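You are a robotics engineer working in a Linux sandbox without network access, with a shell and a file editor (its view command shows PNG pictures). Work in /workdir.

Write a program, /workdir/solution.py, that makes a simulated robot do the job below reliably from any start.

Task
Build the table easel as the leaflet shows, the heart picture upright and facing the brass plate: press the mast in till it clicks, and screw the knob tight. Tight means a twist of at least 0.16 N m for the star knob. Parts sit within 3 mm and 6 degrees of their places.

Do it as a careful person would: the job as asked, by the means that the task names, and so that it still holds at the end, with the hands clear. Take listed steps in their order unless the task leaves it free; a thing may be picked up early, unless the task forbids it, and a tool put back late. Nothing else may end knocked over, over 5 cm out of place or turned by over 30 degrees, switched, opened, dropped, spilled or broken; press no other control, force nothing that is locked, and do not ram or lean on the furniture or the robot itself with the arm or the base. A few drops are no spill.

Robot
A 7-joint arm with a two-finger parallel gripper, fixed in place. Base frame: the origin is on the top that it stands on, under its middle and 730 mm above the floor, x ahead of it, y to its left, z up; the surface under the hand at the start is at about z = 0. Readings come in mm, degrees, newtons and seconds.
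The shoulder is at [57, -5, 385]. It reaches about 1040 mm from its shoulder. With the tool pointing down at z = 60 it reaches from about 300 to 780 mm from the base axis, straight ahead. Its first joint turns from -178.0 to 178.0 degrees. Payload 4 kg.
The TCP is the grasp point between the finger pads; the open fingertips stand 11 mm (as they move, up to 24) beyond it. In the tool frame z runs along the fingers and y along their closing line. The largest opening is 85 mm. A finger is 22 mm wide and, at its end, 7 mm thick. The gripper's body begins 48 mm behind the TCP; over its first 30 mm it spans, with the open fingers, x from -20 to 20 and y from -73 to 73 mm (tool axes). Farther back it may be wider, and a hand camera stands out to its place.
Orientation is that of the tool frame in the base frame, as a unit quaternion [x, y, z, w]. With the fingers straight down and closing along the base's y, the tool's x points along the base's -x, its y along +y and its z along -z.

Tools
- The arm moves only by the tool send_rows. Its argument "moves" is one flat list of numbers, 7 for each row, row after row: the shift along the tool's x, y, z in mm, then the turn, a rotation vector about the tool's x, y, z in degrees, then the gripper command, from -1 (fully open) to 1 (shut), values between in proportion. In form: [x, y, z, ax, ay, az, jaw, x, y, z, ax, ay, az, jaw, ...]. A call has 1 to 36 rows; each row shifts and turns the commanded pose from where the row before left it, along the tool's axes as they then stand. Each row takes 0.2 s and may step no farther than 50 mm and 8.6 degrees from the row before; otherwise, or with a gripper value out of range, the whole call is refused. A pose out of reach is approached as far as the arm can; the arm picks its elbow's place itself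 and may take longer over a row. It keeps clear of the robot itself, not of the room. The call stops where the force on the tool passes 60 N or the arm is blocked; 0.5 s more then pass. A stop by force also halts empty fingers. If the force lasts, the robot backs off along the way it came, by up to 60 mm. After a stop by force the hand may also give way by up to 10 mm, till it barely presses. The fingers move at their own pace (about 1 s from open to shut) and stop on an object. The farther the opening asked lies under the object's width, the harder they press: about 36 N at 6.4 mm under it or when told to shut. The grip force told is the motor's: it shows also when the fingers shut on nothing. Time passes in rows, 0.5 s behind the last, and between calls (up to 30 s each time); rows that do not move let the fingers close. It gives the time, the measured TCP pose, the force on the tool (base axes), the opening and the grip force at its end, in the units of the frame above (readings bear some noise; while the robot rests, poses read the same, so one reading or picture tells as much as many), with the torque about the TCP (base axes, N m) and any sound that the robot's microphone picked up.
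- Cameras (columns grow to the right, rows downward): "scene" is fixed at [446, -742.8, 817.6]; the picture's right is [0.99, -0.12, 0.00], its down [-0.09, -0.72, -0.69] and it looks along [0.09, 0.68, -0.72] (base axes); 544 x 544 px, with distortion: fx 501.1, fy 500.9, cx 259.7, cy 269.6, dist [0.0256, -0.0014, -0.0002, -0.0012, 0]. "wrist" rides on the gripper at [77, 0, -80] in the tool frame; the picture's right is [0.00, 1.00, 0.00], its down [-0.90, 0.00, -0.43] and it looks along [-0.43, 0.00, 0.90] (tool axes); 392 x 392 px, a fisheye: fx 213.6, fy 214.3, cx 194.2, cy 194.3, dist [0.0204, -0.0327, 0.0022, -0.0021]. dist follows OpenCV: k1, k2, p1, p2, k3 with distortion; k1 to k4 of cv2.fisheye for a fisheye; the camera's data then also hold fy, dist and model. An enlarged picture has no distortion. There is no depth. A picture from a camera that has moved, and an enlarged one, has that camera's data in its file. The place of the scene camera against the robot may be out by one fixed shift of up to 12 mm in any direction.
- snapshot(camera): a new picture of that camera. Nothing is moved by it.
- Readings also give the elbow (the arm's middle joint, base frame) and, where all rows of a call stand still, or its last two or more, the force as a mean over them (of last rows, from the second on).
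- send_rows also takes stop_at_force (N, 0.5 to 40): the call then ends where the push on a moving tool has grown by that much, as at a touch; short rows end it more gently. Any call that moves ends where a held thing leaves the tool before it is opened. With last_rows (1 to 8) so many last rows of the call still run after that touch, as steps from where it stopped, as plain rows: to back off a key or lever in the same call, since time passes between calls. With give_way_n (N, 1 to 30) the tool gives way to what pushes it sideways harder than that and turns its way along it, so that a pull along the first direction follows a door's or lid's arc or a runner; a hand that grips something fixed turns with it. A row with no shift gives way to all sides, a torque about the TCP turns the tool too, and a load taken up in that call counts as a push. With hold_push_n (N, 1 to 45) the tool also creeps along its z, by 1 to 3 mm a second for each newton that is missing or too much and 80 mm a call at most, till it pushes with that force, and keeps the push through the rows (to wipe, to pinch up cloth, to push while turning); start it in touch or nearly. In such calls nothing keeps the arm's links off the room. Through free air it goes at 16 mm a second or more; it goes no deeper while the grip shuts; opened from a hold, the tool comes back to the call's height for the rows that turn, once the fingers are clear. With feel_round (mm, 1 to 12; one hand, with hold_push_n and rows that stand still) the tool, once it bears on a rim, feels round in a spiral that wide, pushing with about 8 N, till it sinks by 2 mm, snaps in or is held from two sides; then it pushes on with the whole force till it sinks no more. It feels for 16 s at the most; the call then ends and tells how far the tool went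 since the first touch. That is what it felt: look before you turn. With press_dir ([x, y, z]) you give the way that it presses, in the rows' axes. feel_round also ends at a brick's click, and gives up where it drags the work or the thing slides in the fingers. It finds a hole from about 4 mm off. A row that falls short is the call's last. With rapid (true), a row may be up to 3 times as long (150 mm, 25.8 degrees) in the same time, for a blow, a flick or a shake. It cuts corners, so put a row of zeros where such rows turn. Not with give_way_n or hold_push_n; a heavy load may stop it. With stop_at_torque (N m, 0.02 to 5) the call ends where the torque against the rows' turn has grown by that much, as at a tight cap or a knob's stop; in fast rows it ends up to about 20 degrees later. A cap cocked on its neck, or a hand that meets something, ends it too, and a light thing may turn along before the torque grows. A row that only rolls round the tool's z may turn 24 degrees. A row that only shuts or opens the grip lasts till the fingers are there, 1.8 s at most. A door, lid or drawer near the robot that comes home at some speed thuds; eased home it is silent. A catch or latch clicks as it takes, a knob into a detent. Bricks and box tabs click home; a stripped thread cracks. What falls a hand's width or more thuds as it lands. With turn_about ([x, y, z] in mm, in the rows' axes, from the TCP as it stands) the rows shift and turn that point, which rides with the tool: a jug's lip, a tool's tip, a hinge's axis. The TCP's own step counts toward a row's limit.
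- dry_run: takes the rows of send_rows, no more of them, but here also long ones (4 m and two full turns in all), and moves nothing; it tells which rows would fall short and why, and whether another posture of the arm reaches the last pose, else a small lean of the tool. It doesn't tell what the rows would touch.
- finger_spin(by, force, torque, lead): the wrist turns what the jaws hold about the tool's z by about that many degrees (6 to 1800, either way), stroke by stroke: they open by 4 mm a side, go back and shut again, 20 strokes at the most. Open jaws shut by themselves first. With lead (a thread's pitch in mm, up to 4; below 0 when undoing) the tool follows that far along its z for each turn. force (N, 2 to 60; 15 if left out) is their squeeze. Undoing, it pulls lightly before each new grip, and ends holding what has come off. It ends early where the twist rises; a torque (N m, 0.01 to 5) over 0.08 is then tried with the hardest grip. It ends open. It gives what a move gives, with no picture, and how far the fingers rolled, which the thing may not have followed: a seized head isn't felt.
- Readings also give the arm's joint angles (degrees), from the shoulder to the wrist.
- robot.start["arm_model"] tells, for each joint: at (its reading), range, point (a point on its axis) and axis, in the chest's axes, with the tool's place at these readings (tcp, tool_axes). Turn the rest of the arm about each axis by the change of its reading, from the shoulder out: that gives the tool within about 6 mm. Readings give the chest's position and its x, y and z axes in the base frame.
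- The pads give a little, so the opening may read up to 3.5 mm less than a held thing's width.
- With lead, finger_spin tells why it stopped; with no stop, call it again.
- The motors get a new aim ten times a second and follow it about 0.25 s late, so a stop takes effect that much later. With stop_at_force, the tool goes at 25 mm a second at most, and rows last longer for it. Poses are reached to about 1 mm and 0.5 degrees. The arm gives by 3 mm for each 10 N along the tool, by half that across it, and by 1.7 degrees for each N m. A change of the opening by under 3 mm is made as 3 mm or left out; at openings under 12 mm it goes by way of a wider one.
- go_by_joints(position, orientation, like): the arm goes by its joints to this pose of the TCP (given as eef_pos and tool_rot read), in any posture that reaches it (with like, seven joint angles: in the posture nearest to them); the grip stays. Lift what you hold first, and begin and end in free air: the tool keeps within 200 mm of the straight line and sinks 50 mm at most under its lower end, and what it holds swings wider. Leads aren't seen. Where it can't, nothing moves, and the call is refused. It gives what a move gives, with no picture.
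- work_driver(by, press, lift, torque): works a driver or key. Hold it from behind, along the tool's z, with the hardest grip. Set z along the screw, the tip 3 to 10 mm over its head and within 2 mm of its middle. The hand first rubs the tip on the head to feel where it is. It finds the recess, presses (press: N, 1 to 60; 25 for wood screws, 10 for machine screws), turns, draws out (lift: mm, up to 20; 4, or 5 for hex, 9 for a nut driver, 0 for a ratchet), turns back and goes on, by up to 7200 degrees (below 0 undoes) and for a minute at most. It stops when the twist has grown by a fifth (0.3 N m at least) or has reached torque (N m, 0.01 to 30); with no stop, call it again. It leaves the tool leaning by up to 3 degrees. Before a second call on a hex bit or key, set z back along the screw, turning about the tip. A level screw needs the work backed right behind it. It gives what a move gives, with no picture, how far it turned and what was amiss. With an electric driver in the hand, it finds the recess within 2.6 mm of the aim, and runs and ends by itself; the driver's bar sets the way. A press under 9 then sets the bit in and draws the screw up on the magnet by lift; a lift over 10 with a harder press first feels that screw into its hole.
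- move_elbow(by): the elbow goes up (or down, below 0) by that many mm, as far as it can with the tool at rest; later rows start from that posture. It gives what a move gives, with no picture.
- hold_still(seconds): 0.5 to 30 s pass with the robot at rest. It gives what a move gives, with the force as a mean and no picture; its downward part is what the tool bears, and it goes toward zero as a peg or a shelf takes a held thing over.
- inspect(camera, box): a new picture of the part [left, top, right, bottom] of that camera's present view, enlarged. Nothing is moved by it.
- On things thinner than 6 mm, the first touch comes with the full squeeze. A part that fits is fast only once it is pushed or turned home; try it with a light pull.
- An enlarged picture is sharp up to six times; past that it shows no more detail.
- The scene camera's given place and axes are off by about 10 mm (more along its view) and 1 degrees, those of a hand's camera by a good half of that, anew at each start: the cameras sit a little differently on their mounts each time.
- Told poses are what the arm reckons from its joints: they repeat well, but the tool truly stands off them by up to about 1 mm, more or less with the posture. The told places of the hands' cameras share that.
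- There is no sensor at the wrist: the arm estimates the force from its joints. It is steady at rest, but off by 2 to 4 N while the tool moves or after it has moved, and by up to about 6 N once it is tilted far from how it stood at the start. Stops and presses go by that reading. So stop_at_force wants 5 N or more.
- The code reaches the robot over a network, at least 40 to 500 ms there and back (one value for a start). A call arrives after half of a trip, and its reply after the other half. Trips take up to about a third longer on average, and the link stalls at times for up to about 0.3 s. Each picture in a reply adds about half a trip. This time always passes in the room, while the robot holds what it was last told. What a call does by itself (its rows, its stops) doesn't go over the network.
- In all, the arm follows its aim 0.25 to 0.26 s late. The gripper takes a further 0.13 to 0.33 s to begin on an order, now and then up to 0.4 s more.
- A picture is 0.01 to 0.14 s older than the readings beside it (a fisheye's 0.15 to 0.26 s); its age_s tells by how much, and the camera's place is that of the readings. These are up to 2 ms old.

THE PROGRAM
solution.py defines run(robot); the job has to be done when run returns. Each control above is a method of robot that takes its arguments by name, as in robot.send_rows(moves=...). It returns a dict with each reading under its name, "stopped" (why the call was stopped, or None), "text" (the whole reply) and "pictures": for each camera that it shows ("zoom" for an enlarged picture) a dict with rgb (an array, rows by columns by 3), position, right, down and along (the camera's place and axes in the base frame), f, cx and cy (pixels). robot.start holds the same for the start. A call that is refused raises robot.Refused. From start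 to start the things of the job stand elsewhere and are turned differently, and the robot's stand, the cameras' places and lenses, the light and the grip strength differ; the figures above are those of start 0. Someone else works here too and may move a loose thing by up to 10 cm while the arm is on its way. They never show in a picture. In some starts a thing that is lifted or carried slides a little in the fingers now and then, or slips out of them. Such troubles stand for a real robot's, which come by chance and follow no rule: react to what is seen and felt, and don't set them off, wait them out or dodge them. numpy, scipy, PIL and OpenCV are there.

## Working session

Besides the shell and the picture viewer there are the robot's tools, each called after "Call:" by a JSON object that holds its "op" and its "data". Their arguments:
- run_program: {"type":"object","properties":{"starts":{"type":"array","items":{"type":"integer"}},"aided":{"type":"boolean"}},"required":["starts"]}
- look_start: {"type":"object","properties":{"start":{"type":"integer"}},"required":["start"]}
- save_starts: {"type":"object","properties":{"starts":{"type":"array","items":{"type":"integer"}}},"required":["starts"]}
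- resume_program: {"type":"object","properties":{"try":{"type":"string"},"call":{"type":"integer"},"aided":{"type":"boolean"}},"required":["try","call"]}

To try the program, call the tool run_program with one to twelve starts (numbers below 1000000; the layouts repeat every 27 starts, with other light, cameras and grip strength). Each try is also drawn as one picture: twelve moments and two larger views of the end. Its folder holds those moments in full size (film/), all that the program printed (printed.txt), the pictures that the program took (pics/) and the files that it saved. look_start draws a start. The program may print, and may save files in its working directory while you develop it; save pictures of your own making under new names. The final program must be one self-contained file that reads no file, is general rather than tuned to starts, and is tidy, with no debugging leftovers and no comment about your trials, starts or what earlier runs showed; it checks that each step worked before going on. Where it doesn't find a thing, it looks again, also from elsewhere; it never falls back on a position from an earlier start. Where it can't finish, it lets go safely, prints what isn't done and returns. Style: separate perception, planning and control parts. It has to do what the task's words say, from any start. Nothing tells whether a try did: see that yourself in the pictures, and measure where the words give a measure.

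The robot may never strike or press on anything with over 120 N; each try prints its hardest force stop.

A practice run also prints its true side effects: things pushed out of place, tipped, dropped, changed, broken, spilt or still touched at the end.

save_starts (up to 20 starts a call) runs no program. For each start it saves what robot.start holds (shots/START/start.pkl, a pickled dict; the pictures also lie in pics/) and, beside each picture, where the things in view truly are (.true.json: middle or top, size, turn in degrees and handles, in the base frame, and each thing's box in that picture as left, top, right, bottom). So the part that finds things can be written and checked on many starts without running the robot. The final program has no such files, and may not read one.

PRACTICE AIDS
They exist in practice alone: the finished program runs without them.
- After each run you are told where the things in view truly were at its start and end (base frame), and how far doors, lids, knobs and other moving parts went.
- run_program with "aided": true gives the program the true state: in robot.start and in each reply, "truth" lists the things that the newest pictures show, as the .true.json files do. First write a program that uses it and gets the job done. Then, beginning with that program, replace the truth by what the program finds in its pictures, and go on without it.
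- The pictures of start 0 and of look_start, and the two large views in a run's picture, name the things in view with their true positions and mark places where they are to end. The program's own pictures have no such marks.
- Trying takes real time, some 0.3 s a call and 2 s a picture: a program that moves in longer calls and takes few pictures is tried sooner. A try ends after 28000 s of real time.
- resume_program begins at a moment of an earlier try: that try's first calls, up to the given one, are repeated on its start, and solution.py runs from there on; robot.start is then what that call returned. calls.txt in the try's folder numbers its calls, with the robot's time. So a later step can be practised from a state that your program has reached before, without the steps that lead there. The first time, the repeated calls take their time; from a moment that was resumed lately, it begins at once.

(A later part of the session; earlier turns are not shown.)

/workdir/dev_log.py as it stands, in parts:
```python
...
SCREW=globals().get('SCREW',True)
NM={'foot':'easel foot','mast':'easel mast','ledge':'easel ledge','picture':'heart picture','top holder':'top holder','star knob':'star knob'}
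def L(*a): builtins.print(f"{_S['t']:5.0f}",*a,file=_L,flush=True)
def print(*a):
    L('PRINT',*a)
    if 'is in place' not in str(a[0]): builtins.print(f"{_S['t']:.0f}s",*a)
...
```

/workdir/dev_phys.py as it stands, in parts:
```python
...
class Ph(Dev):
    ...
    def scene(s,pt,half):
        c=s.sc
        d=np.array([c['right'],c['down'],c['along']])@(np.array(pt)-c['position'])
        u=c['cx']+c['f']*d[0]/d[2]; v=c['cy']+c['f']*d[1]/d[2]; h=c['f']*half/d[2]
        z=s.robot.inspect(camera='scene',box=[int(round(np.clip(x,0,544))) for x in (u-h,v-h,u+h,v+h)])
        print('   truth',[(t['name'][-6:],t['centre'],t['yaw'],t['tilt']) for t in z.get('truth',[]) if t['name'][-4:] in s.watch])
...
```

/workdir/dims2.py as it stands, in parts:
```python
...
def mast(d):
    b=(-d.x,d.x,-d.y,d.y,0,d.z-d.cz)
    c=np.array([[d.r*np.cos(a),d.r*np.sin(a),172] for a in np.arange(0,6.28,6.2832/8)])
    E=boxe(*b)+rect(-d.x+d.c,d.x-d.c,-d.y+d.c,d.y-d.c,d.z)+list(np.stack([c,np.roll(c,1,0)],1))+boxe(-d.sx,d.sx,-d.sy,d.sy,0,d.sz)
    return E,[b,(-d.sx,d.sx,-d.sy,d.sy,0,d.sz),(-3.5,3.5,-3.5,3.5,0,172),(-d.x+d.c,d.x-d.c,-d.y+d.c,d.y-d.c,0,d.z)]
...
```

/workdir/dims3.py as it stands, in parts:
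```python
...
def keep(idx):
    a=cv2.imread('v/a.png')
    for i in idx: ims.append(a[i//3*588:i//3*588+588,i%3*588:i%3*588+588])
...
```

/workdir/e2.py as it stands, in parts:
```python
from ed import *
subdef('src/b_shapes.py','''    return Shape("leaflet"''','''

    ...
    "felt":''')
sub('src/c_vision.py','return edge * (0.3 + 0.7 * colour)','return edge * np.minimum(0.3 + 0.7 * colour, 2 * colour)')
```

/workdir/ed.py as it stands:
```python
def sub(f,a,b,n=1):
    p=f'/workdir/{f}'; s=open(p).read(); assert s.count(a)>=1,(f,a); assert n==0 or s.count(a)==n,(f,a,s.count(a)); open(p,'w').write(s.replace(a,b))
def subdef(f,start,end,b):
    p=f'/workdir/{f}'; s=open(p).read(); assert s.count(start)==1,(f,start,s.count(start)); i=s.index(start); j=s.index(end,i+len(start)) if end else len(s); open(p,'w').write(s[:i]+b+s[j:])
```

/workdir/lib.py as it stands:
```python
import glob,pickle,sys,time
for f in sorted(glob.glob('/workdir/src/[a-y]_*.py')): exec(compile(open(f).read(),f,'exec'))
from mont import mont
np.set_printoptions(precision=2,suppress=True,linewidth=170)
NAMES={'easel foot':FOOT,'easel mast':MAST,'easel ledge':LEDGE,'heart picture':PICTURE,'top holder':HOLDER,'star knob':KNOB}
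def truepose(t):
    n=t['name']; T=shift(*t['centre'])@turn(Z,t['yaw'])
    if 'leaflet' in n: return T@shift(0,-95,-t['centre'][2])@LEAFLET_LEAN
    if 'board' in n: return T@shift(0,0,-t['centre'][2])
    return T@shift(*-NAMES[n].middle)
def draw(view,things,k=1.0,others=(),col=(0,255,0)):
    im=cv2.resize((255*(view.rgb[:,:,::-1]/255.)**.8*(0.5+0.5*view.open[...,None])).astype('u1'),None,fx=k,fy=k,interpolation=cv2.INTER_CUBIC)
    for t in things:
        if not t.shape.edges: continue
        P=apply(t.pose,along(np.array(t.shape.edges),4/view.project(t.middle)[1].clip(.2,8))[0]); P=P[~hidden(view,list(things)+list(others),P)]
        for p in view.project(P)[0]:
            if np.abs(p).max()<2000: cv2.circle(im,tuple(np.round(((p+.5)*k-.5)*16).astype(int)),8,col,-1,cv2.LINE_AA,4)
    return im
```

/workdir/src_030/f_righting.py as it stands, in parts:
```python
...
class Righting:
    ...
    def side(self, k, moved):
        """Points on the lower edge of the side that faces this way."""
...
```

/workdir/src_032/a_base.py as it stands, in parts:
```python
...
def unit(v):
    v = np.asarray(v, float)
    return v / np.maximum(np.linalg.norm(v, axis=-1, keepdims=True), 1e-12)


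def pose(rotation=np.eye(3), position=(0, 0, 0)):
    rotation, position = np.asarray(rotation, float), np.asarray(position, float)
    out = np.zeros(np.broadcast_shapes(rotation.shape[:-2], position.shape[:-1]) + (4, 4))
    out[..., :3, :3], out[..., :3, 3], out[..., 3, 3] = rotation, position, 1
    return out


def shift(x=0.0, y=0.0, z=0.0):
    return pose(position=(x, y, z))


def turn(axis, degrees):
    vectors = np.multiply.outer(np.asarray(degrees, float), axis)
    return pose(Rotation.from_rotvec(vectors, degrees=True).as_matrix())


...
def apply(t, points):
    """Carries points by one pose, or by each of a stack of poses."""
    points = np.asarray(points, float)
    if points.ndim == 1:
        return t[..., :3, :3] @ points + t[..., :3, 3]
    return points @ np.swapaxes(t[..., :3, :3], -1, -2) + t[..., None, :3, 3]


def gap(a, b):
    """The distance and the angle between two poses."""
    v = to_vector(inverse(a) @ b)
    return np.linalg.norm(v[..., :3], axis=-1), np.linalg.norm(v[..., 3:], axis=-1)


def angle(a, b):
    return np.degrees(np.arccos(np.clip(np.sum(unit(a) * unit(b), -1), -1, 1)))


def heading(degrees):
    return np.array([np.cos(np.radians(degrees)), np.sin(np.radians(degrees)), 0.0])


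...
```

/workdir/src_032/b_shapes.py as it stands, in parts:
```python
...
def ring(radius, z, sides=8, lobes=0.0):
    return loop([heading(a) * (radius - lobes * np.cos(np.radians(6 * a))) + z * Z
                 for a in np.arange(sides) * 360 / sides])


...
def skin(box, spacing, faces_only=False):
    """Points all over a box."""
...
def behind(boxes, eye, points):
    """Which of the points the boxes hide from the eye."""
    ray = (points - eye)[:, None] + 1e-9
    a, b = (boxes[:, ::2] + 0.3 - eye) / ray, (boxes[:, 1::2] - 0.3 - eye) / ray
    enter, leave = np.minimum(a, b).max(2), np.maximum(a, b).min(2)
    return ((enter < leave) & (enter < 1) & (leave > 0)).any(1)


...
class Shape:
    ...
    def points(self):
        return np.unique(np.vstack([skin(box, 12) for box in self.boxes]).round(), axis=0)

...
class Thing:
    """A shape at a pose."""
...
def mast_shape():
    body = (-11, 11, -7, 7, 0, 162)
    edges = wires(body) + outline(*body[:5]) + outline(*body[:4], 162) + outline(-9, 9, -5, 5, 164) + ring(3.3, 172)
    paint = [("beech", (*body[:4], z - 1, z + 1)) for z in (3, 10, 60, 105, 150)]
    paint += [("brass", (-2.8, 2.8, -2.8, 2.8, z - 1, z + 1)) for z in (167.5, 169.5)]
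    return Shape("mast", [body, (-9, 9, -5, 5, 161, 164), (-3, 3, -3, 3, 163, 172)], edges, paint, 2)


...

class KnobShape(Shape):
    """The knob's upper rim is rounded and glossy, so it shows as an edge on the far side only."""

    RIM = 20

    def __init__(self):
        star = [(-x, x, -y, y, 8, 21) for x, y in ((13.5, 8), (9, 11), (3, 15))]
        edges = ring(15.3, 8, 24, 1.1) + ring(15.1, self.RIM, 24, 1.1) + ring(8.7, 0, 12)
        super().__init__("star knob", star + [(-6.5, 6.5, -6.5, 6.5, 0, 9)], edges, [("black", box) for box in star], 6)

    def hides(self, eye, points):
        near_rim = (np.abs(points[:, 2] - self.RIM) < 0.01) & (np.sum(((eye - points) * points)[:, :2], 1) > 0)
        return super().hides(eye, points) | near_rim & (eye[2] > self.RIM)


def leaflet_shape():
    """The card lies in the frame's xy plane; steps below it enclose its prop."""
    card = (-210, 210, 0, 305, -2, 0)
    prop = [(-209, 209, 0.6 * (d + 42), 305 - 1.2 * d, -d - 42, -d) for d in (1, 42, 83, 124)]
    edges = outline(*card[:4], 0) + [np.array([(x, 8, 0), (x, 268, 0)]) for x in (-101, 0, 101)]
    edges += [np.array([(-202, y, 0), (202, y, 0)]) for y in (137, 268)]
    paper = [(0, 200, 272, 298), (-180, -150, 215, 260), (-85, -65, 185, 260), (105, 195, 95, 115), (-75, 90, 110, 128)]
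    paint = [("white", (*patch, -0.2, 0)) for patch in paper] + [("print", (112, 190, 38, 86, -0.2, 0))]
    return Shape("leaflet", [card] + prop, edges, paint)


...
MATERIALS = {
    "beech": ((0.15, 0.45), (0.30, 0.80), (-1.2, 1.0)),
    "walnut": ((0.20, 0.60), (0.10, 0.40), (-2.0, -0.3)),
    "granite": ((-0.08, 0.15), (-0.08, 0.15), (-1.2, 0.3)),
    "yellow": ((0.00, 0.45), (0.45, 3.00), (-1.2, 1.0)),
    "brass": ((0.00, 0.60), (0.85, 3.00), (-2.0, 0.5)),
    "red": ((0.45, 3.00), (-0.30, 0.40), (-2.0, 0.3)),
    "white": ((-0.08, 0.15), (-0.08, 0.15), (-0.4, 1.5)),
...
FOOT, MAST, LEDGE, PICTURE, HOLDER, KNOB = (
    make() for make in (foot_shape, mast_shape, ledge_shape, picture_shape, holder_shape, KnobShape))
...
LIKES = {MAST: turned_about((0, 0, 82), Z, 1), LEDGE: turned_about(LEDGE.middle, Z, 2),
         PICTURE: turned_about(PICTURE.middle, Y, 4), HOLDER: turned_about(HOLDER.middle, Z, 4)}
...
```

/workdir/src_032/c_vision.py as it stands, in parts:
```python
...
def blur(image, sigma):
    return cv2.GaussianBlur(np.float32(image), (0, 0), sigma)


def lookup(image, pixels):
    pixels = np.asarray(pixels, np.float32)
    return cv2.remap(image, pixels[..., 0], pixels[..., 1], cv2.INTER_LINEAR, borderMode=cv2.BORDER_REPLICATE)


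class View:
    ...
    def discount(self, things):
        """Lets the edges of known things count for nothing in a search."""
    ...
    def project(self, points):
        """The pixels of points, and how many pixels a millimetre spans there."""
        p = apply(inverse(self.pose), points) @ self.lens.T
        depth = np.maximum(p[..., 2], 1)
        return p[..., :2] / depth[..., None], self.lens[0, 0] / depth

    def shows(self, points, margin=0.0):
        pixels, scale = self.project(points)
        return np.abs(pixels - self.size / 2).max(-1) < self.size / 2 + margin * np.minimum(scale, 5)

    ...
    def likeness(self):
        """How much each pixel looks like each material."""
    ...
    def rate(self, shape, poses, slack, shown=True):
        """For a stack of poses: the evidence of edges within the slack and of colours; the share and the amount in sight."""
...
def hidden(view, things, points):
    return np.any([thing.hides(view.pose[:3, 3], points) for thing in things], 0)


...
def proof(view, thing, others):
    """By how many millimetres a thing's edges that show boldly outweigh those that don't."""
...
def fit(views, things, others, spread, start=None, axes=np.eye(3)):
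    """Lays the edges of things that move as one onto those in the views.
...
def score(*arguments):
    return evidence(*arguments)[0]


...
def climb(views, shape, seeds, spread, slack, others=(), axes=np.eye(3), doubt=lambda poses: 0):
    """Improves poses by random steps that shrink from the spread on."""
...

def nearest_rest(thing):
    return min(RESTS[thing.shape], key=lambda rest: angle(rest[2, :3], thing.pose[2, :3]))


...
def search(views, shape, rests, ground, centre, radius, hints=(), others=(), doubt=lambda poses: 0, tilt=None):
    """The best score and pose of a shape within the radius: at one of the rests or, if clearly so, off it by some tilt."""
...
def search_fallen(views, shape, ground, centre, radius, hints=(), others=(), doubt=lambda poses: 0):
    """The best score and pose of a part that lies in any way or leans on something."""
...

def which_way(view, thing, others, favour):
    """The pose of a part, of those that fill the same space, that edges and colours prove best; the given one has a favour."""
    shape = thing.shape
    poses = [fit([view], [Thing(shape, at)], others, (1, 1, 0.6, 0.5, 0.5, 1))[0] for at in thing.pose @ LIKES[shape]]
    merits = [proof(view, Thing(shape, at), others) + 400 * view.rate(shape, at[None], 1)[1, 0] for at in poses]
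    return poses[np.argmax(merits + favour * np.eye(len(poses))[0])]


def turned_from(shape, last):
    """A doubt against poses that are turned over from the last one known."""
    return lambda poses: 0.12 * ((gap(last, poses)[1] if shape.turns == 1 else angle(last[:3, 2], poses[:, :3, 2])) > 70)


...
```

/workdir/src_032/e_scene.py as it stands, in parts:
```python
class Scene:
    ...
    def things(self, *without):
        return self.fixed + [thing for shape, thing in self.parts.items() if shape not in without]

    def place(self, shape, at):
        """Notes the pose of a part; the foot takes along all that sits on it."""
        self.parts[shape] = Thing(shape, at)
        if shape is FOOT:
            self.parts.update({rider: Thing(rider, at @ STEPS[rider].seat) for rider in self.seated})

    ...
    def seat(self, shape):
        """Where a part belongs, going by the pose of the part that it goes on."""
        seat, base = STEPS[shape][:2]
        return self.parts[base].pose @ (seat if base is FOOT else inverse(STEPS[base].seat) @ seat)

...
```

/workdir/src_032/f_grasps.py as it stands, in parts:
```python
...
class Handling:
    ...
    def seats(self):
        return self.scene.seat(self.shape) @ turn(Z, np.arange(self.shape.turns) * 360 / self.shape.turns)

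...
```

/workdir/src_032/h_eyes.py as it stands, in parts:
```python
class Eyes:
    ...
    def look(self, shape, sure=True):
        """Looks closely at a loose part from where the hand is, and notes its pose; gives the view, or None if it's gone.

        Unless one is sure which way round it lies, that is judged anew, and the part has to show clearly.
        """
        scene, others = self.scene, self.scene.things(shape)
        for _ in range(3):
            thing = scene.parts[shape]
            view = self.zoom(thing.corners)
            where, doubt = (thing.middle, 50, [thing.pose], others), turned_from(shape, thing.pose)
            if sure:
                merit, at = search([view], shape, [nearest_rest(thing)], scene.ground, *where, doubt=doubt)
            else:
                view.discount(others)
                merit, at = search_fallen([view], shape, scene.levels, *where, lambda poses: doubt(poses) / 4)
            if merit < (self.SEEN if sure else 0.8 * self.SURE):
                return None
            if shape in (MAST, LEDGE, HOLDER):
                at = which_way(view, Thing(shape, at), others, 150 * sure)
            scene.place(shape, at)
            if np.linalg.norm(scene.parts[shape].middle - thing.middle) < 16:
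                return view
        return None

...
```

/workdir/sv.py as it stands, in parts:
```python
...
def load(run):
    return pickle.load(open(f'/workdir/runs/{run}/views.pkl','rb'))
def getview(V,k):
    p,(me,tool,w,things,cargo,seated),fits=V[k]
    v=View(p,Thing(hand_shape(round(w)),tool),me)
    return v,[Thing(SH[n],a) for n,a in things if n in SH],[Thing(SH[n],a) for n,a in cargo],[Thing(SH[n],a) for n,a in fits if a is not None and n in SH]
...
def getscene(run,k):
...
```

View /workdir/v/sv.png

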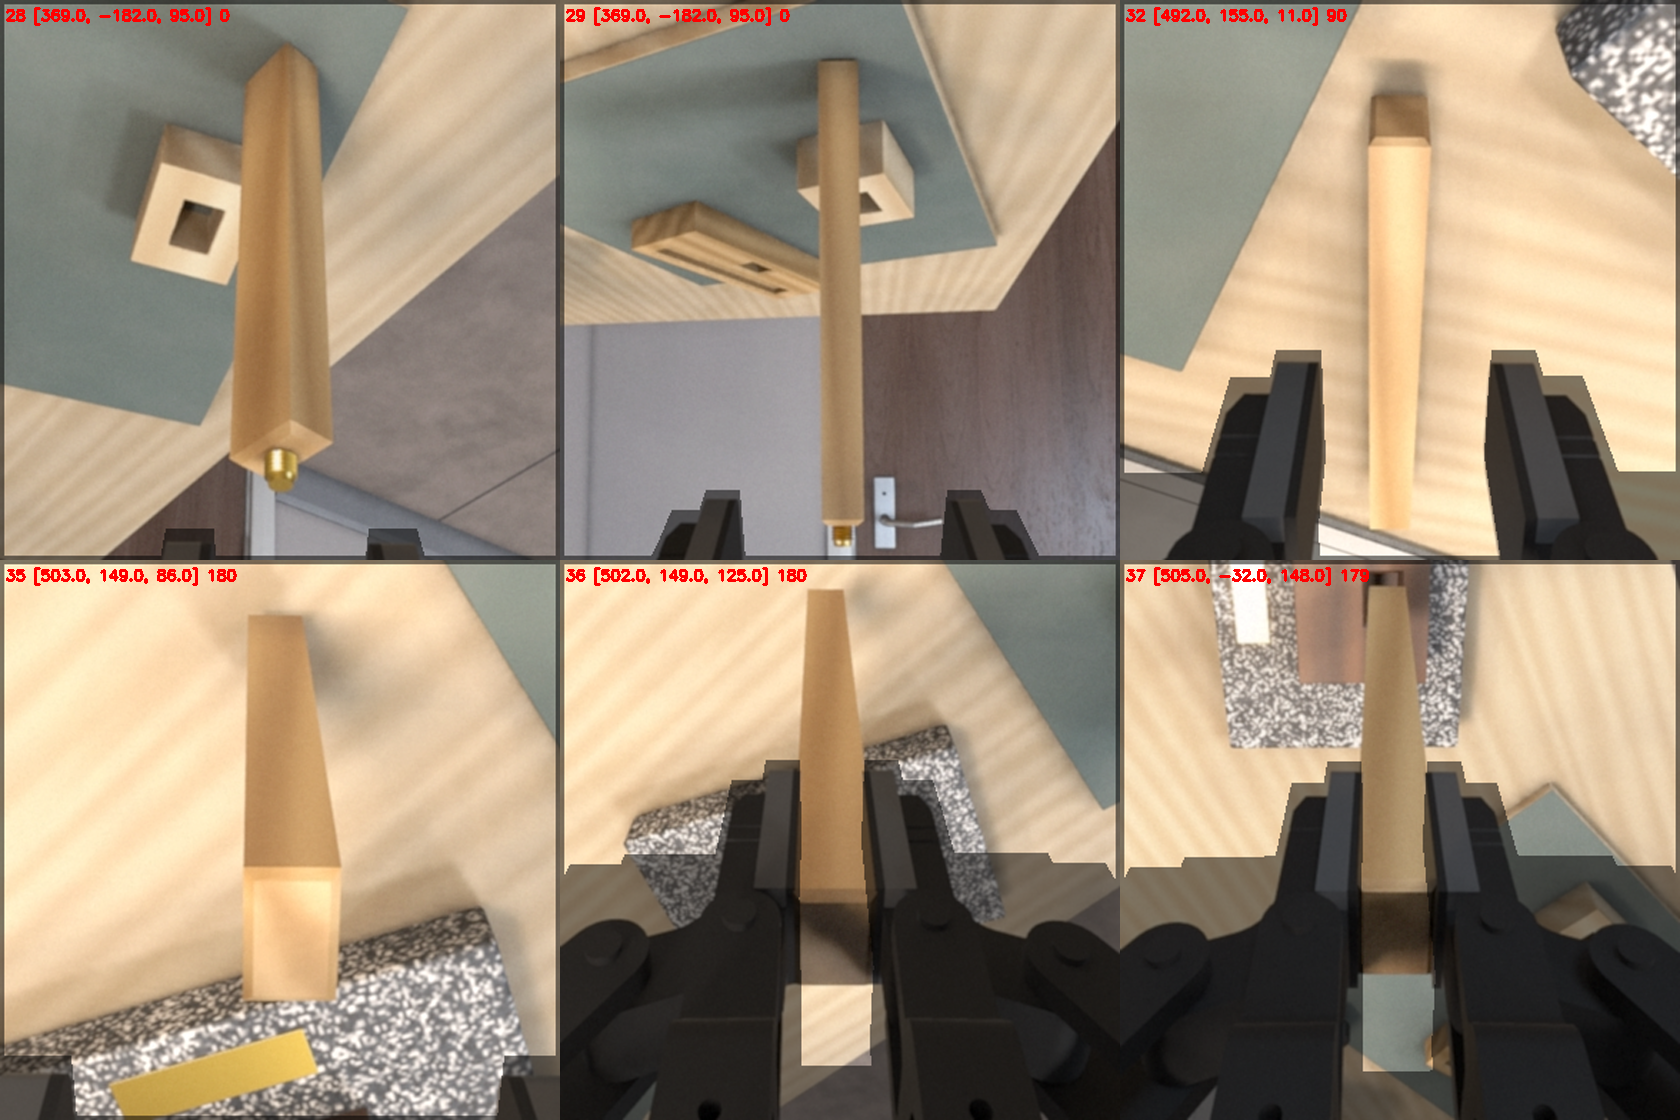

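```bash
cd /workdir && export OMP_NUM_THREADS=1 OPENBLAS_NUM_THREADS=1; cat > t30.py <<'E'
from sv import *
import re,glob
# all close mast views after drops: evidence for the right and the flipped pose
rows=[]
for f in sorted(glob.glob('runs/02[56]_*/log.txt')+glob.glob('runs/033_start58/log.txt')):
    run=f.split('/')[1]; txt=open(f).read(); i=txt.find('The mast: it slipped')
    if i<0: continue
    V=load(run)
    for m in re.finditer(r'search mast n=1 v(\d+) (\S+) .*\n(?:.*1L.*\n)?.* way ',txt[i:]):
        k=int(m[1]); v,things,cargo,fits=getview(V,k); t=V[k][1][5][1]['easel mast']; at=fits[0].pose
        others=[x for x in things if x.shape is not MAST]
        poses=[fit([v],[Thing(MAST,a)],others,(1,1,.6,.5,.5,1))[0] for a in at@LIKES[MAST]]
        e=[np.linalg.norm(apply(a,MAST.middle)-t['centre']) for a in poses]
        if min(e)>3.5: continue
        poses=[poses[j] for j in np.argsort(e)]
        rows.append((run,k,v,poses,others))
pickle.dump([(r,k,p) for r,k,v,p,o in rows],open('v/mastway.pkl','wb'))
B=list(MATERIALS).index('brass')
for run,k,v,poses,others in rows:
    out=[]
    for a in poses:
        P=apply(a,skin((-3,3,-3,3,165,172),1.5,True)); keep=~hidden(v,[Thing(MAST,a),*others],P)&v.shows(P); px=v.project(P[keep])[0]
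        L=lookup(np.float32(v.likeness[B]),px[None])[0] if keep.any() else np.zeros(0)
        out.append(f"proof {proof(v,Thing(MAST,a),others):4.0f} col {v.rate(MAST,a[None],1)[1,0]:.2f} vis {keep.mean():.2f} br {L.mean() if len(L) else 0:.2f}")
    print(run[:3],run[9:],k,' | '.join(out))
E
python3 t30.py
```

```text
025 51 20 proof  323 col 0.97 vis 0.63 br 0.73 | proof  282 col 0.96 vis 0.00 br 0.00
025 51 21 proof  313 col 0.96 vis 0.71 br 0.52 | proof  143 col 0.95 vis 0.00 br 0.00
025 51 24 proof  548 col 0.87 vis 0.44 br 0.33 | proof  526 col 0.77 vis 0.35 br 0.00
025 51 25 proof  542 col 0.87 vis 0.44 br 0.33 | proof  518 col 0.77 vis 0.34 br 0.00
025 51 26 proof  539 col 0.87 vis 0.44 br 0.31 | proof  515 col 0.77 vis 0.33 br 0.00
025 51 27 proof  548 col 0.87 vis 0.44 br 0.33 | proof  524 col 0.77 vis 0.33 br 0.00
025 51 28 proof  541 col 0.87 vis 0.44 br 0.33 | proof  518 col 0.77 vis 0.33 br 0.00
025 51 29 proof  533 col 0.87 vis 0.44 br 0.34 | proof  510 col 0.77 vis 0.34 br 0.00
025 51 30 proof  538 col 0.87 vis 0.44 br 0.32 | proof  513 col 0.77 vis 0.33 br 0.00
025 51 31 proof  538 col 0.87 vis 0.44 br 0.37 | proof  515 col 0.77 vis 0.34 br 0.00
025 51 32 proof  547 col 0.87 vis 0.44 br 0.32 | proof  525 col 0.77 vis 0.33 br 0.00
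025 52 23 proof  521 col 0.87 vis 0.41 br 0.28 | proof  506 col 0.77 vis 0.36 br 0.00
025 52 24 proof  520 col 0.90 vis 0.41 br 0.28 | proof  505 col 0.77 vis 0.36 br 0.00
025 52 25 proof  520 col 0.87 vis 0.44 br 0.27 | proof  505 col 0.77 vis 0.36 br 0.00
025 52 26 proof  517 col 0.87 vis 0.44 br 0.28 | proof  500 col 0.77 vis 0.36 br 0.00
025 52 27 proof  517 col 0.92 vis 0.44 br 0.26 | proof  503 col 0.77 vis 0.36 br 0.00
025 52 28 proof  522 col 0.92 vis 0.44 br 0.30 | proof  504 col 0.77 vis 0.36 br 0.00
025 52 29 proof  520 col 0.89 vis 0.44 br 0.28 | proof  501 col 0.77 vis 0.36 br 0.00
025 52 30 proof  518 col 0.87 vis 0.44 br 0.27 | proof  501 col 0.77 vis 0.36 br 0.00
025 52 31 proof  519 col 0.92 vis 0.44 br 0.28 | proof  503 col 0.77 vis 0.36 br 0.00
025 52 32 proof  519 col 0.92 vis 0.44 br 0.26 | proof  501 col 0.77 vis 0.36 br 0.00
025 54 15 proof  583 col 0.90 vis 0.54 br 0.30 | proof  596 col 0.77 vis 0.35 br 0.00
025 54 16 proof  545 col 0.92 vis 0.44 br 0.40 | proof  544 col 0.77 vis 0.40 br 0.00
025 54 17 proof  550 col 0.90 vis 0.44 br 0.39 | proof  548 col 0.77 vis 0.40 br 0.00
025 54 18 proof  547 col 0.91 vis 0.44 br 0.41 | proof  547 col 0.77 vis 0.42 br 0.00
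025 54 19 proof  552 col 0.90 vis 0.44 br 0.39 | proof  550 col 0.77 vis 0.40 br 0.00
025 54 20 proof  548 col 0.92 vis 0.44 br 0.38 | proof  549 col 0.77 vis 0.40 br 0.00
025 54 21 proof  550 col 0.92 vis 0.44 br 0.41 | proof  554 col 0.77 vis 0.42 br 0.00
025 54 22 proof  556 col 0.92 vis 0.44 br 0.40 | proof  555 col 0.77 vis 0.42 br 0.00
025 54 23 proof  553 col 0.87 vis 0.44 br 0.40 | proof  554 col 0.77 vis 0.42 br 0.00
025 54 24 proof  553 col 0.92 vis 0.44 br 0.41 | proof  554 col 0.77 vis 0.42 br 0.00
025 55 23 proof  439 col 0.79 vis 0.44 br 0.20 | proof  501 col 0.66 vis 0.36 br 0.00
025 55 24 proof  493 col 0.72 vis 0.36 br 0.30 | proof  482 col 0.67 vis 0.41 br 0.00
025 55 29 proof  582 col 0.81 vis 0.36 br 0.19 | proof  576 col 0.74 vis 0.49 br 0.00
025 55 30 proof  584 col 0.84 vis 0.39 br 0.22 | proof  565 col 0.73 vis 0.49 br 0.00
025 55 31 proof  584 col 0.80 vis 0.40 br 0.20 | proof  572 col 0.73 vis 0.49 br 0.00
025 55 32 proof  585 col 0.80 vis 0.40 br 0.22 | proof  579 col 0.73 vis 0.49 br 0.00
025 55 33 proof  586 col 0.80 vis 0.40 br 0.21 | proof  582 col 0.73 vis 0.49 br 0.00
025 55 34 proof  586 col 0.80 vis 0.40 br 0.20 | proof  579 col 0.73 vis 0.49 br 0.00
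025 55 35 proof  586 col 0.80 vis 0.40 br 0.20 | proof  580 col 0.73 vis 0.49 br 0.00
025 55 36 proof  586 col 0.80 vis 0.40 br 0.23 | proof  579 col 0.73 vis 0.49 br 0.00
025 55 37 proof  585 col 0.81 vis 0.40 br 0.21 | proof  577 col 0.73 vis 0.49 br 0.00
026 51 16 proof  323 col 0.97 vis 0.66 br 0.76 | proof  281 col 0.95 vis 0.00 br 0.00
026 51 17 proof  313 col 0.96 vis 0.71 br 0.52 | proof  260 col 0.96 vis 0.00 br 0.00
026 51 21 proof  564 col 0.94 vis 0.44 br 0.46 | proof  543 col 0.77 vis 0.42 br 0.00
026 51 22 proof  375 col 0.93 vis 0.68 br 0.84 | proof  252 col 0.96 vis 0.04 br 0.00
026 52 23 proof  504 col 0.93 vis 0.47 br 0.31 | proof  497 col 0.67 vis 0.29 br 0.00
026 52 24 proof  420 col 0.85 vis 0.66 br 0.76 | proof  364 col 0.91 vis 0.00 br 0.00
026 52 25 proof  534 col 0.87 vis 0.41 br 0.22 | proof  507 col 0.77 vis 0.36 br 0.00
026 52 26 proof  419 col 0.81 vis 0.66 br 0.77 | proof  364 col 0.91 vis 0.00 br 0.00
026 52 27 proof  531 col 0.87 vis 0.41 br 0.25 | proof  509 col 0.77 vis 0.36 br 0.00
026 52 28 proof  416 col 0.80 vis 0.66 br 0.76 | proof  364 col 0.91 vis 0.00 br 0.00
026 52 29 proof  533 col 0.87 vis 0.41 br 0.20 | proof  507 col 0.77 vis 0.36 br 0.00
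026 52 30 proof  415 col 0.85 vis 0.66 br 0.80 | proof  359 col 0.91 vis 0.00 br 0.00
026 52 31 proof  533 col 0.87 vis 0.41 br 0.23 | proof  510 col 0.77 vis 0.36 br 0.00
026 52 32 proof  417 col 0.81 vis 0.66 br 0.78 | proof  360 col 0.91 vis 0.00 br 0.00
026 52 33 proof  536 col 0.87 vis 0.41 br 0.24 | proof  509 col 0.77 vis 0.36 br 0.00
026 52 34 proof  324 col 0.93 vis 0.66 br 0.79 | proof  356 col 0.91 vis 0.00 br 0.00
026 52 35 proof  533 col 0.87 vis 0.41 br 0.23 | proof  512 col 0.77 vis 0.36 br 0.00
026 52 36 proof  420 col 0.82 vis 0.66 br 0.76 | proof  363 col 0.91 vis 0.00 br 0.00
026 52 37 proof  532 col 0.87 vis 0.41 br 0.21 | proof  508 col 0.77 vis 0.36 br 0.00
026 52 38 proof  336 col 0.93 vis 0.66 br 0.80 | proof  363 col 0.91 vis 0.00 br 0.00
026 52 39 proof  535 col 0.87 vis 0.41 br 0.22 | proof  511 col 0.77 vis 0.36 br 0.00
026 52 40 proof  417 col 0.81 vis 0.66 br 0.77 | proof  362 col 0.91 vis 0.00 br 0.00
026 53 21 proof  262 col 0.78 vis 0.63 br 0.58 | proof  208 col 0.85 vis 0.00 br 0.00
026 53 22 proof  271 col 0.64 vis 0.71 br 0.43 | proof  213 col 0.75 vis 0.00 br 0.00
026 53 33 proof  286 col 0.72 vis 0.63 br 0.41 | proof  225 col 0.84 vis 0.00 br 0.00
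026 53 34 proof  272 col 0.63 vis 0.71 br 0.45 | proof  214 col 0.79 vis 0.00 br 0.00
026 54 17 proof  519 col 0.80 vis 0.21 br 0.09 | proof  513 col 0.67 vis 0.57 br 0.00
026 54 21 proof  323 col 0.96 vis 0.68 br 0.71 | proof  310 col 0.87 vis 0.14 br 0.00
026 55 27 proof  318 col 0.71 vis 0.63 br 0.71 | proof  265 col 0.91 vis 0.00 br 0.00
026 55 28 proof  159 col 0.94 vis 0.00 br 0.00 | proof  216 col 0.96 vis 0.71 br 0.45
026 56 19 proof  338 col 0.97 vis 0.57 br 0.78 | proof  289 col 0.96 vis 0.00 br 0.00
026 56 20 proof  289 col 0.93 vis 0.71 br 0.69 | proof  271 col 0.93 vis 0.00 br 0.00
033 58 28 proof  410 col 0.85 vis 0.50 br 0.16 | proof  397 col 0.97 vis 0.00 br 0.00
033 58 29 proof  421 col 0.81 vis 0.61 br 0.08 | proof  490 col 0.67 vis 0.00 br 0.00
033 58 32 proof  325 col 0.75 vis 0.00 br 0.00 | proof  321 col 0.60 vis 0.68 br 0.00
033 58 35 proof  344 col 0.93 vis 0.00 br 0.00 | proof  352 col 0.67 vis 0.70 br 0.00
033 58 61 proof  516 col 0.82 vis 0.32 br 0.09 | proof  449 col 0.71 vis 0.54 br 0.00
033 58 62 proof  532 col 0.96 vis 0.63 br 0.28 | proof  549 col 0.80 vis 0.35 br 0.00
```

```bash
cd /workdir && export OMP_NUM_THREADS=1 OPENBLAS_NUM_THREADS=1; cat > t31.py <<'E'
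from sv import *
import re,glob
rows=pickle.load(open('v/mastway.pkl','rb')); rows=[r for i,r in enumerate(rows) if not any(q[0]==r[0] and gap(q[2][0],r[2][0])[0]<3 and r[1]-q[1]>1 for q in rows[:i])]
for f in sorted(glob.glob('runs/0[123]*/log.txt')):
    run=f.split('/')[1]; m=re.search(r'GRASP mast.*\n(?:.*\n)*?.*search mast n=1 v(\d+) ',open(f).read())
    if m and run[:3] in ('019','021','024','033'):
        try: at=getview(load(run),int(m[1]))[3][0].pose; rows.append((run,int(m[1]),list(at@LIKES[MAST])))
        except Exception as e: pass
last=None; res=[]
for run,k,poses in rows:
    if run!=last: V=load(run); last=run
    v,things,*_=getview(V,k); others=[x for x in things if x.shape is not MAST]; out=[]
    r,g,b=np.moveaxis(np.log(blur(v.rgb,1.2)+12),2,0)
    for a in poses:
        vals=[]
        for box,sp in (((-3,3,-3,3,165,172),1.5),((-11,11,-7,7,0,162),6)):
            P=apply(a,skin(box,sp,True)); keep=~hidden(v,[Thing(MAST,a),v.hand,*others],P)&v.shows(P); px=v.project(P[keep])[0]
            vals.append((keep.mean(),lookup(2*g-b-r,px[None])[0] if keep.any() else np.zeros(1)))
        out.append(f"{vals[0][0]:.2f}:{np.percentile(vals[0][1],75)-np.median(vals[1][1]):.2f}" if vals[0][0] else '-')
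    res.append(f"{run[1:3]}/{run[9:]}/{k} "+' '.join(out))
print(' | '.join(res))
E
python3 t31.py
```

```text
25/51/20 0.63:0.50 - | 25/51/21 0.71:0.49 - | 25/51/24 0.44:0.38 0.35:-0.04 | 25/51/25 0.44:0.41 0.34:-0.05 | 25/52/23 0.41:0.27 0.36:-0.04 | 25/52/24 0.41:0.26 0.36:-0.04 | 25/54/15 0.54:0.45 0.35:-0.02 | 25/54/16 0.44:0.49 0.40:-0.04 | 25/55/23 0.44:0.25 0.36:-0.03 | 25/55/24 0.36:0.38 0.41:-0.04 | 25/55/29 0.36:0.28 0.49:-0.15 | 25/55/30 0.39:0.34 0.49:-0.14 | 26/51/16 0.66:0.49 - | 26/51/17 0.71:0.49 - | 26/51/21 0.44:0.54 0.42:-0.04 | 26/51/22 0.68:0.54 0.04:-0.03 | 26/52/23 0.47:0.32 0.29:-0.02 | 26/52/24 0.66:0.51 - | 26/53/21 0.63:0.49 - | 26/53/22 0.71:0.48 - | 26/54/17 0.21:0.14 0.57:-0.00 | 26/54/21 0.68:0.48 0.14:-0.04 | 26/55/27 0.63:0.51 - | 26/55/28 - 0.71:0.47 | 26/56/19 0.57:0.52 - | 26/56/20 0.71:0.49 - | 33/58/28 - - | 33/58/29 - - | 33/58/32 - - | 33/58/35 - - | 33/58/61 - - | 33/58/62 - - | 19/1/12 0.71:0.48 - | 19/13/12 0.71:0.52 - | 19/17/20 0.71:0.46 - | 19/18/20 0.71:0.49 - | 19/22/12 0.70:0.46 - | 19/23/13 0.66:0.49 - | 19/25/12 0.70:0.49 - | 19/26/13 0.71:0.51 - | 19/6/12 0.71:0.47 - | 21/29/24 - - | 21/30/13 0.75:0.54 - | 21/31/25 0.71:0.44 - | 21/32/16 0.71:0.47 - | 21/35/12 0.71:0.51 - | 21/44/24 0.71:0.44 - | 21/49/12 0.68:0.49 - | 21/50/16 0.70:0.49 - | 24/46/12 0.66:0.49 - | 24/47/16 - - | 24/48/24 0.71:0.42 - | 24/63/12 - - | 24/67/12 0.68:0.51 - | 24/68/12 0.71:0.46 - | 33/57/12 0.71:0.54 - | 33/58/25 - - | 33/59/16 0.71:0.48 - | 33/60/16 0.71:0.47 - | 33/61/16 0.71:0.48 - | 33/62/12 0.71:0.49 -
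```

```bash
cd /workdir && export OMP_NUM_THREADS=1 OPENBLAS_NUM_THREADS=1; python3 - <<'E'
from ed import *
f='src/b_shapes.py'
sub(f,"return ((enter < leave) & (enter < 1) & (leave > 0)).any(1)","return ((0 < enter) & (enter < 1) & (enter < leave)).any(1)")
sub(f,'''    paint += [("brass", (-2.8, 2.8, -2.8, 2.8, z - 1, z + 1)) for z in (167.5, 169.5)]
''','')
sub(f,'''    "brass": ((0.00, 0.60), (0.85, 3.00), (-2.0, 0.5)),
''','')
subdef(f,"class KnobShape","def leaflet_shape",'''class KnobShape(Shape):
    """The knob is rounded and glossy: its flanks show as edges at its outline only, and its upper rim on the far side."""

    NECK, RIM = 8, 20

    def __init__(self):
        star = [(-x, x, -y, y, self.NECK, 21) for x, y in ((13.5, 8), (9, 11), (3, 15))]
        edges = ring(15.3, self.NECK, 24, 1.1) + ring(15.1, self.RIM, 24, 1.1) + ring(8.7, 0, 12)
        edges += [16.3 * heading(a) + np.outer((self.NECK, self.RIM), Z) for a in range(30, 360, 60)]
        edges += [8.8 * heading(a) + np.outer((0, self.NECK), Z) for a in range(0, 360, 30)]
        super().__init__("star knob", star + [(-6.5, 6.5, -6.5, 6.5, 0, 9)], edges, [("black", box) for box in star], 6)

    def hides(self, eye, points):
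        facing = np.sum(unit((eye - points)[:, :2]) * unit(points[:, :2]), 1)
        on_foot, on_neck, on_rim = (np.abs(points[:, 2] - z) < 0.01 for z in (0, self.NECK, self.RIM))
        flank = ~(on_foot | on_neck | on_rim) & (np.linalg.norm(points[:, :2], axis=1) > np.where(points[:, 2] > self.NECK, 16, 8))
        return super().hides(eye, points) | on_rim & (facing > 0) & (eye[2] > self.RIM) | flank & (np.abs(facing) > 0.55)


''')
f='src/c_vision.py'
subdef(f,"def which_way","def turned_from",'''def stud_proof(view, mast, others):
    """Above 0 if the mast's stud shows more golden than its wood, below 0 if it should and doesn't; else 0."""
    stud, wood = (apply(mast.pose, skin(box, spacing, True)) for box, spacing in zip(MAST.boxes[[2, 0]], (1.5, 6)))
    shown = [points[view.shows(points) & ~hidden(view, [mast, view.hand, *others], points)] for points in (stud, wood)]
    if not all(map(len, shown)):
        return 0.0
    golden = np.float32(np.log(blur(view.rgb, 1.2) + 12) @ (-1, 2, -1))
    on_stud, on_wood = (lookup(golden, view.project(points)[0][None]) for points in shown)
    return 4000 * len(shown[0]) / len(stud) * np.clip(np.percentile(on_stud, 80) - np.median(on_wood) - 0.1, -0.1, 0.1)


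def which_way(view, thing, others, favour):
    """The pose of a part, of those that fill the same space, that the view proves best; the given one has a favour."""
    shape = thing.shape
    rivals = [Thing(shape, fit([view], [Thing(shape, at)], others, (1, 1, 0.6, 0.5, 0.5, 1))[0]) for at in thing.pose @ LIKES[shape]]
    merits = [proof(view, rival, others) + (stud_proof(view, rival, others) if shape is MAST else 0) for rival in rivals]
    return rivals[np.argmax(merits + favour * np.eye(len(rivals))[0])].pose


''')
sub('src/h_eyes.py','''            scene.place(shape, at)
            if np.linalg.norm(scene.parts[shape].middle - thing.middle) < 16:''','''            scene.place(shape, min(alike(shape, at), key=lambda turned: gap(turned, thing.pose)[1]))
            if np.linalg.norm(scene.parts[shape].middle - thing.middle) < 16:''')
sub('src/f_grasps.py',"return self.scene.seat(self.shape) @ turn(Z, np.arange(self.shape.turns) * 360 / self.shape.turns)","return alike(self.shape, self.scene.seat(self.shape))")
sub('src/c_vision.py','def nearest_rest(thing):','''def alike(shape, at):
    """The poses at which a shape looks as it does at this one."""
    return at @ turn(Z, np.arange(shape.turns) * 360 / shape.turns)


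def nearest_rest(thing):''')
E
cat > t31.py <<'E'
from sv import *
import re,glob
rows=pickle.load(open('v/mastway.pkl','rb')); rows=[r for i,r in enumerate(rows) if not any(q[0]==r[0] and gap(q[2][0],r[2][0])[0]<3 and r[1]-q[1]>1 for q in rows[:i])]
for f in sorted(glob.glob('runs/0[123]*/log.txt')):
    run=f.split('/')[1]; m=re.search(r'GRASP mast.*\n(?:.*\n)*?.*search mast n=1 v(\d+) ',open(f).read())
    if m and run[:3] in ('019','021','024','033'):
        at=getview(load(run),int(m[1]))[3][0].pose; rows.append((run,int(m[1]),list(at@LIKES[MAST])))
last=None; res=[]
for run,k,poses in rows:
    if run!=last: V=load(run); last=run
    v,things,*_=getview(V,k); others=[x for x in things if x.shape is not MAST]
    res.append(f"{run[1:3]}/{run[9:]}/{k} "+' '.join(f"{stud_proof(v,Thing(MAST,a),others):.0f}" for a in poses))
print(' | '.join(res))
E
python3 t31.py
cat > t32.py <<'E'
from sv import *
# every knob view after a slip: search around the true place (close) or wide
for run in sys.argv[1:]:
    V=load(run); out=[]; seen={}
    for k,(p,st,fits) in enumerate(V):
        if not fits or fits[0][0]!='star knob' or st[4] or len(st[5][0])<4: continue
        t=st[5][1]['star knob']; c=np.array(t['centre']); v=getview(V,k)[0]
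        if not v.shows(c,-12) or hidden(v,[v.hand],c[None])[0]: continue
        key=tuple(c); seen[key]=seen.get(key,0)+1
        if seen[key]>8 or t['tilt']>170 and seen[key]>3: continue
        sc=getscene(run,k)[0]; sc.parts.pop(KNOB,None); v.discount(sc.things()); wide=v.project(c)[1]<2.5
        m,at=search_fallen([v],KNOB,sc.levels,c*(1,1,0)+(8,5,0),260 if wide else 50,(),sc.things())
        out.append(f"{k}{'w'*wide} {m:.2f} e{np.linalg.norm(apply(at,KNOB.middle)-c):.0f} {angle(at[:3,2],Z):.0f}/{t['tilt']}")
    print(run,' | '.join(out),flush=True)
E
(python3 t32.py 033_start57 033_start58 > v/a.txt 2>&1 & python3 t32.py 033_start59 033_start60 033_start62 > v/b.txt 2>&1; wait); cat v/a.txt v/b.txt
```

```text
25/51/20 250 0 | 25/51/21 284 0 | 25/51/24 0 -122 | 25/51/25 0 -44 | 25/52/23 0 -125 | 25/52/24 0 -122 | 25/54/15 0 -116 | 25/54/16 38 -141 | 25/55/23 0 0 | 25/55/24 0 0 | 25/55/29 119 0 | 25/55/30 131 0 | 26/51/16 250 0 | 26/51/17 284 0 | 26/51/21 153 0 | 26/51/22 275 0 | 26/52/23 166 0 | 26/52/24 0 0 | 26/53/21 0 0 | 26/53/22 0 0 | 26/54/17 0 0 | 26/54/21 0 0 | 26/55/27 250 0 | 26/55/28 0 284 | 26/56/19 0 0 | 26/56/20 84 0 | 33/58/28 200 0 | 33/58/29 163 0 | 33/58/32 0 -275 | 33/58/35 0 0 | 33/58/61 0 0 | 33/58/62 256 0 | 19/1/12 284 0 | 19/13/12 288 0 | 19/17/20 0 0 | 19/18/20 0 0 | 19/22/12 116 0 | 19/23/13 0 0 | 19/25/12 269 0 | 19/26/13 288 0 | 19/6/12 0 0 | 21/29/24 0 0 | 21/30/13 0 0 | 21/31/25 288 0 | 21/32/16 278 0 | 21/35/12 0 0 | 21/44/24 88 0 | 21/49/12 0 0 | 21/50/16 0 0 | 24/46/12 0 0 | 24/47/16 0 0 | 24/48/24 0 0 | 24/63/12 284 0 | 24/67/12 269 0 | 24/68/12 288 0 | 33/57/12 81 0 | 33/58/25 269 0 | 33/59/16 150 0 | 33/60/16 0 0 | 33/61/16 0 0 | 33/62/12 0 0
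Traceback (most recent call last):
  File "/workdir/t32.py", line 13, in <module>
    out.append(f"{k}{'w'*wide} {m:.2f} e{np.linalg.norm(apply(at,KNOB.middle)-c):.0f} {angle(at[:3,2],Z):.0f}/{t['tilt']}")
                     ~~~^~~~~
TypeError: can't multiply sequence by non-int of type 'numpy.bool'
Traceback (most recent call last):
  File "/workdir/t32.py", line 13, in <module>
    out.append(f"{k}{'w'*wide} {m:.2f} e{np.linalg.norm(apply(at,KNOB.middle)-c):.0f} {angle(at[:3,2],Z):.0f}/{t['tilt']}")
                     ~~~^~~~~
TypeError: can't multiply sequence by non-int of type 'numpy.bool'
```

```bash
cd /workdir && export OMP_NUM_THREADS=1 OPENBLAS_NUM_THREADS=1; python3 - <<'E'
from sv import *
V=load('019_start17'); v,things,_,fits=getview(V,20); m=fits[0]; others=[x for x in things if x.shape is not MAST]
P=apply(m.pose,skin(MAST.boxes[2],1.5,True)); print(v.shows(P).mean(),[(t.shape.name,t.hides(v.pose[:3,3],P).mean()) for t in [m,v.hand,*others]],stud_proof(v,m,others))
E
sed -i "s/'w'\*wide/'w'*int(wide)/" t32.py
(python3 t32.py 033_start57 033_start58 > v/a.txt 2>&1 & python3 t32.py 033_start59 033_start60 033_start62 > v/b.txt 2>&1; wait); cat v/a.txt v/b.txt
```

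```text
1.0 [('mast', np.float64(0.28125)), ('hand', np.float64(0.0)), ('leaflet', np.float64(0.0)), ('rails', np.float64(0.0)), ('mat', np.float64(0.0)), ('stand', np.float64(0.0)), ('mat', np.float64(0.0)), ('foot', np.float64(0.0)), ('picture', np.float64(0.0)), ('ledge', np.float64(0.0)), ('top holder', np.float64(0.0)), ('star knob', np.float64(1.0))] 0.0
033_start57 50 0.49 e1 0/0 | 52w 0.59 e3 0/180 | 53 0.62 e0 180/180 | 54 0.54 e1 180/180 | 57 0.53 e2 180/180 | 58 0.54 e1 180/180 | 59 0.58 e1 180/180 | 62w 0.36 e4 47/90 | 63 0.32 e5 47/90 | 67w 0.36 e7 47/90 | 68 0.28 e6 47/90 | 69 0.27 e6 47/90 | 70 0.30 e5 77/90 | 71 0.44 e6 74/90 | 73 0.32 e4 47/90 | 74 0.33 e10 44/90 | 75 0.57 e1 92/90 | 76w 0.38 e17 43/90
033_start58 108 0.46 e2 0/0 | 109 0.49 e1 0/0 | 111w 0.56 e1 0/180 | 112 0.55 e1 180/180 | 113 0.56 e1 180/180 | 125 0.57 e2 0/180 | 126 0.42 e1 180/180 | 127 0.48 e1 180/180 | 132w 0.49 e5 40/180 | 133 0.57 e1 177/180 | 134 0.42 e8 0/180 | 169 0.61 e1 180/180 | 170 0.58 e2 170/180 | 171 0.57 e4 0/180
Traceback (most recent call last):
  File "/workdir/t32.py", line 13, in <module>
    out.append(f"{k}{'w'*int(wide)} {m:.2f} e{np.linalg.norm(apply(at,KNOB.middle)-c):.0f} {angle(at[:3,2],Z):.0f}/{t['tilt']}")
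                                                             ~~~~~^^^^^^^^^^^^^^^^
  File "/workdir/src/a_base.py", line 63, in apply
    return t[..., :3, :3] @ points + t[..., :3, 3]
           ~^^^^^^^^^^^^^
TypeError: 'NoneType' object is not subscriptable
```

```bash
cd /workdir && export OMP_NUM_THREADS=1 OPENBLAS_NUM_THREADS=1; python3 - <<'E'
from ed import *
subdef('src/b_shapes.py',"class KnobShape","def leaflet_shape",'''class KnobShape(Shape):
    """The knob is rounded and glossy: its flanks show as edges at its outline only, and its upper rim on the far side."""

    NECK, RIM, LOBE, HUB = 8, 20, 16.25, 8.8

    def __init__(self):
        star = [(-x, x, -y, y, self.NECK, 21) for x, y in ((13.5, 8), (9, 11), (3, 15))]
        edges = ring(15.3, self.NECK, 24, 1.1) + ring(15.1, self.RIM, 24, 1.1) + ring(8.7, 0, 12)
        edges += [self.LOBE * heading(a) + np.outer((self.NECK, self.RIM), Z) for a in range(30, 360, 60)]
        edges += [self.HUB * heading(a) + np.outer((0, self.NECK), Z) for a in range(0, 360, 30)]
        super().__init__("star knob", star + [(-6.5, 6.5, -6.5, 6.5, 0, 9)], edges, [("black", box) for box in star], 6)

    def hides(self, eye, points):
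        facing = np.sum(unit((eye - points)[:, :2]) * unit(points[:, :2]), 1)
        rim = np.isclose(points[:, 2], self.RIM) & (eye[2] > self.RIM)
        flank = np.isclose(np.linalg.norm(points[:, :2], axis=1)[:, None], (self.LOBE, self.HUB)).any(1)
        return super().hides(eye, points) | rim & (facing > 0) | flank & (np.abs(facing) > 0.55)


''')
E
python3 t31.py | tr '|' '\n' | awk '{ if ($2-$3<160) printf "%s |", $0}'; echo
cat > t33.py <<'E'
from sv import *
ims=[]
for a in sys.argv[1:]:
    run,ks=a.split(':'); V=load(run)
    for k in map(int,ks.split(',')):
        t=V[k][1][5][1]['star knob']; c=np.array(t['centre'],float); v=getview(V,k)[0]
        seeds=np.array([shift(*c)@turn(Z,y)@turn(X,t['tilt'])@turn(Z,r)@shift(*-KNOB.middle) for y in range(0,360,10) for r in range(0,60,10)])
        seeds=seeds[np.argsort(-score([v],KNOB,seeds,2))[:10]]
        ats=[fit([v],[Thing(KNOB,a)],[],(2,2,1,1,1,3))[0] for a in climb([v],KNOB,seeds,np.array((.5,.5,.3,.5,.5,3)),2)]
        at=max(ats,key=lambda a:score([v],KNOB,a[None],.5)[0])
        print(k,v.rate(KNOB,at[None],.5).ravel(),score([v],KNOB,at[None],.5),apply(at,KNOB.middle)-c)
        ims.append(draw(v,[Thing(KNOB,at)],480/v.size))
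while len(ims)%4: ims.append(ims[0]*0)
cv2.imwrite('v/sv.png',np.vstack([np.hstack(ims[i:i+4]) for i in range(0,len(ims),4)]))
E
python3 t33.py 033_start57:63,69,70,71,73,75,53,50
```

```text
 26/55/28 0 284  | 33/58/29 135 0  |
63 [ 0.77  0.81  1.   28.8 ] [0.57] [ 0.95 -0.16  0.39]
69 [ 0.75  0.82  1.   28.83] [0.56] [ 0.97 -0.37  0.43]
70 [ 0.77  0.91  1.   25.75] [0.61] [-0.15 -0.94 -1.22]
71 [ 0.74  0.91  1.   25.99] [0.59] [-0.56 -0.47 -0.56]
73 [ 0.73  0.94  1.   54.49] [0.6] [-1.04 -0.79 -0.99]
75 [ 0.87  0.89  1.   26.8 ] [0.68] [ 0.24 -0.84  1.27]
53 [ 0.74  0.88  1.   67.11] [0.58] [-0.54  0.97  1.33]
50 [ 0.74  0.68  1.   30.37] [0.49] [ 0.49 -0.58 -0.35]
```

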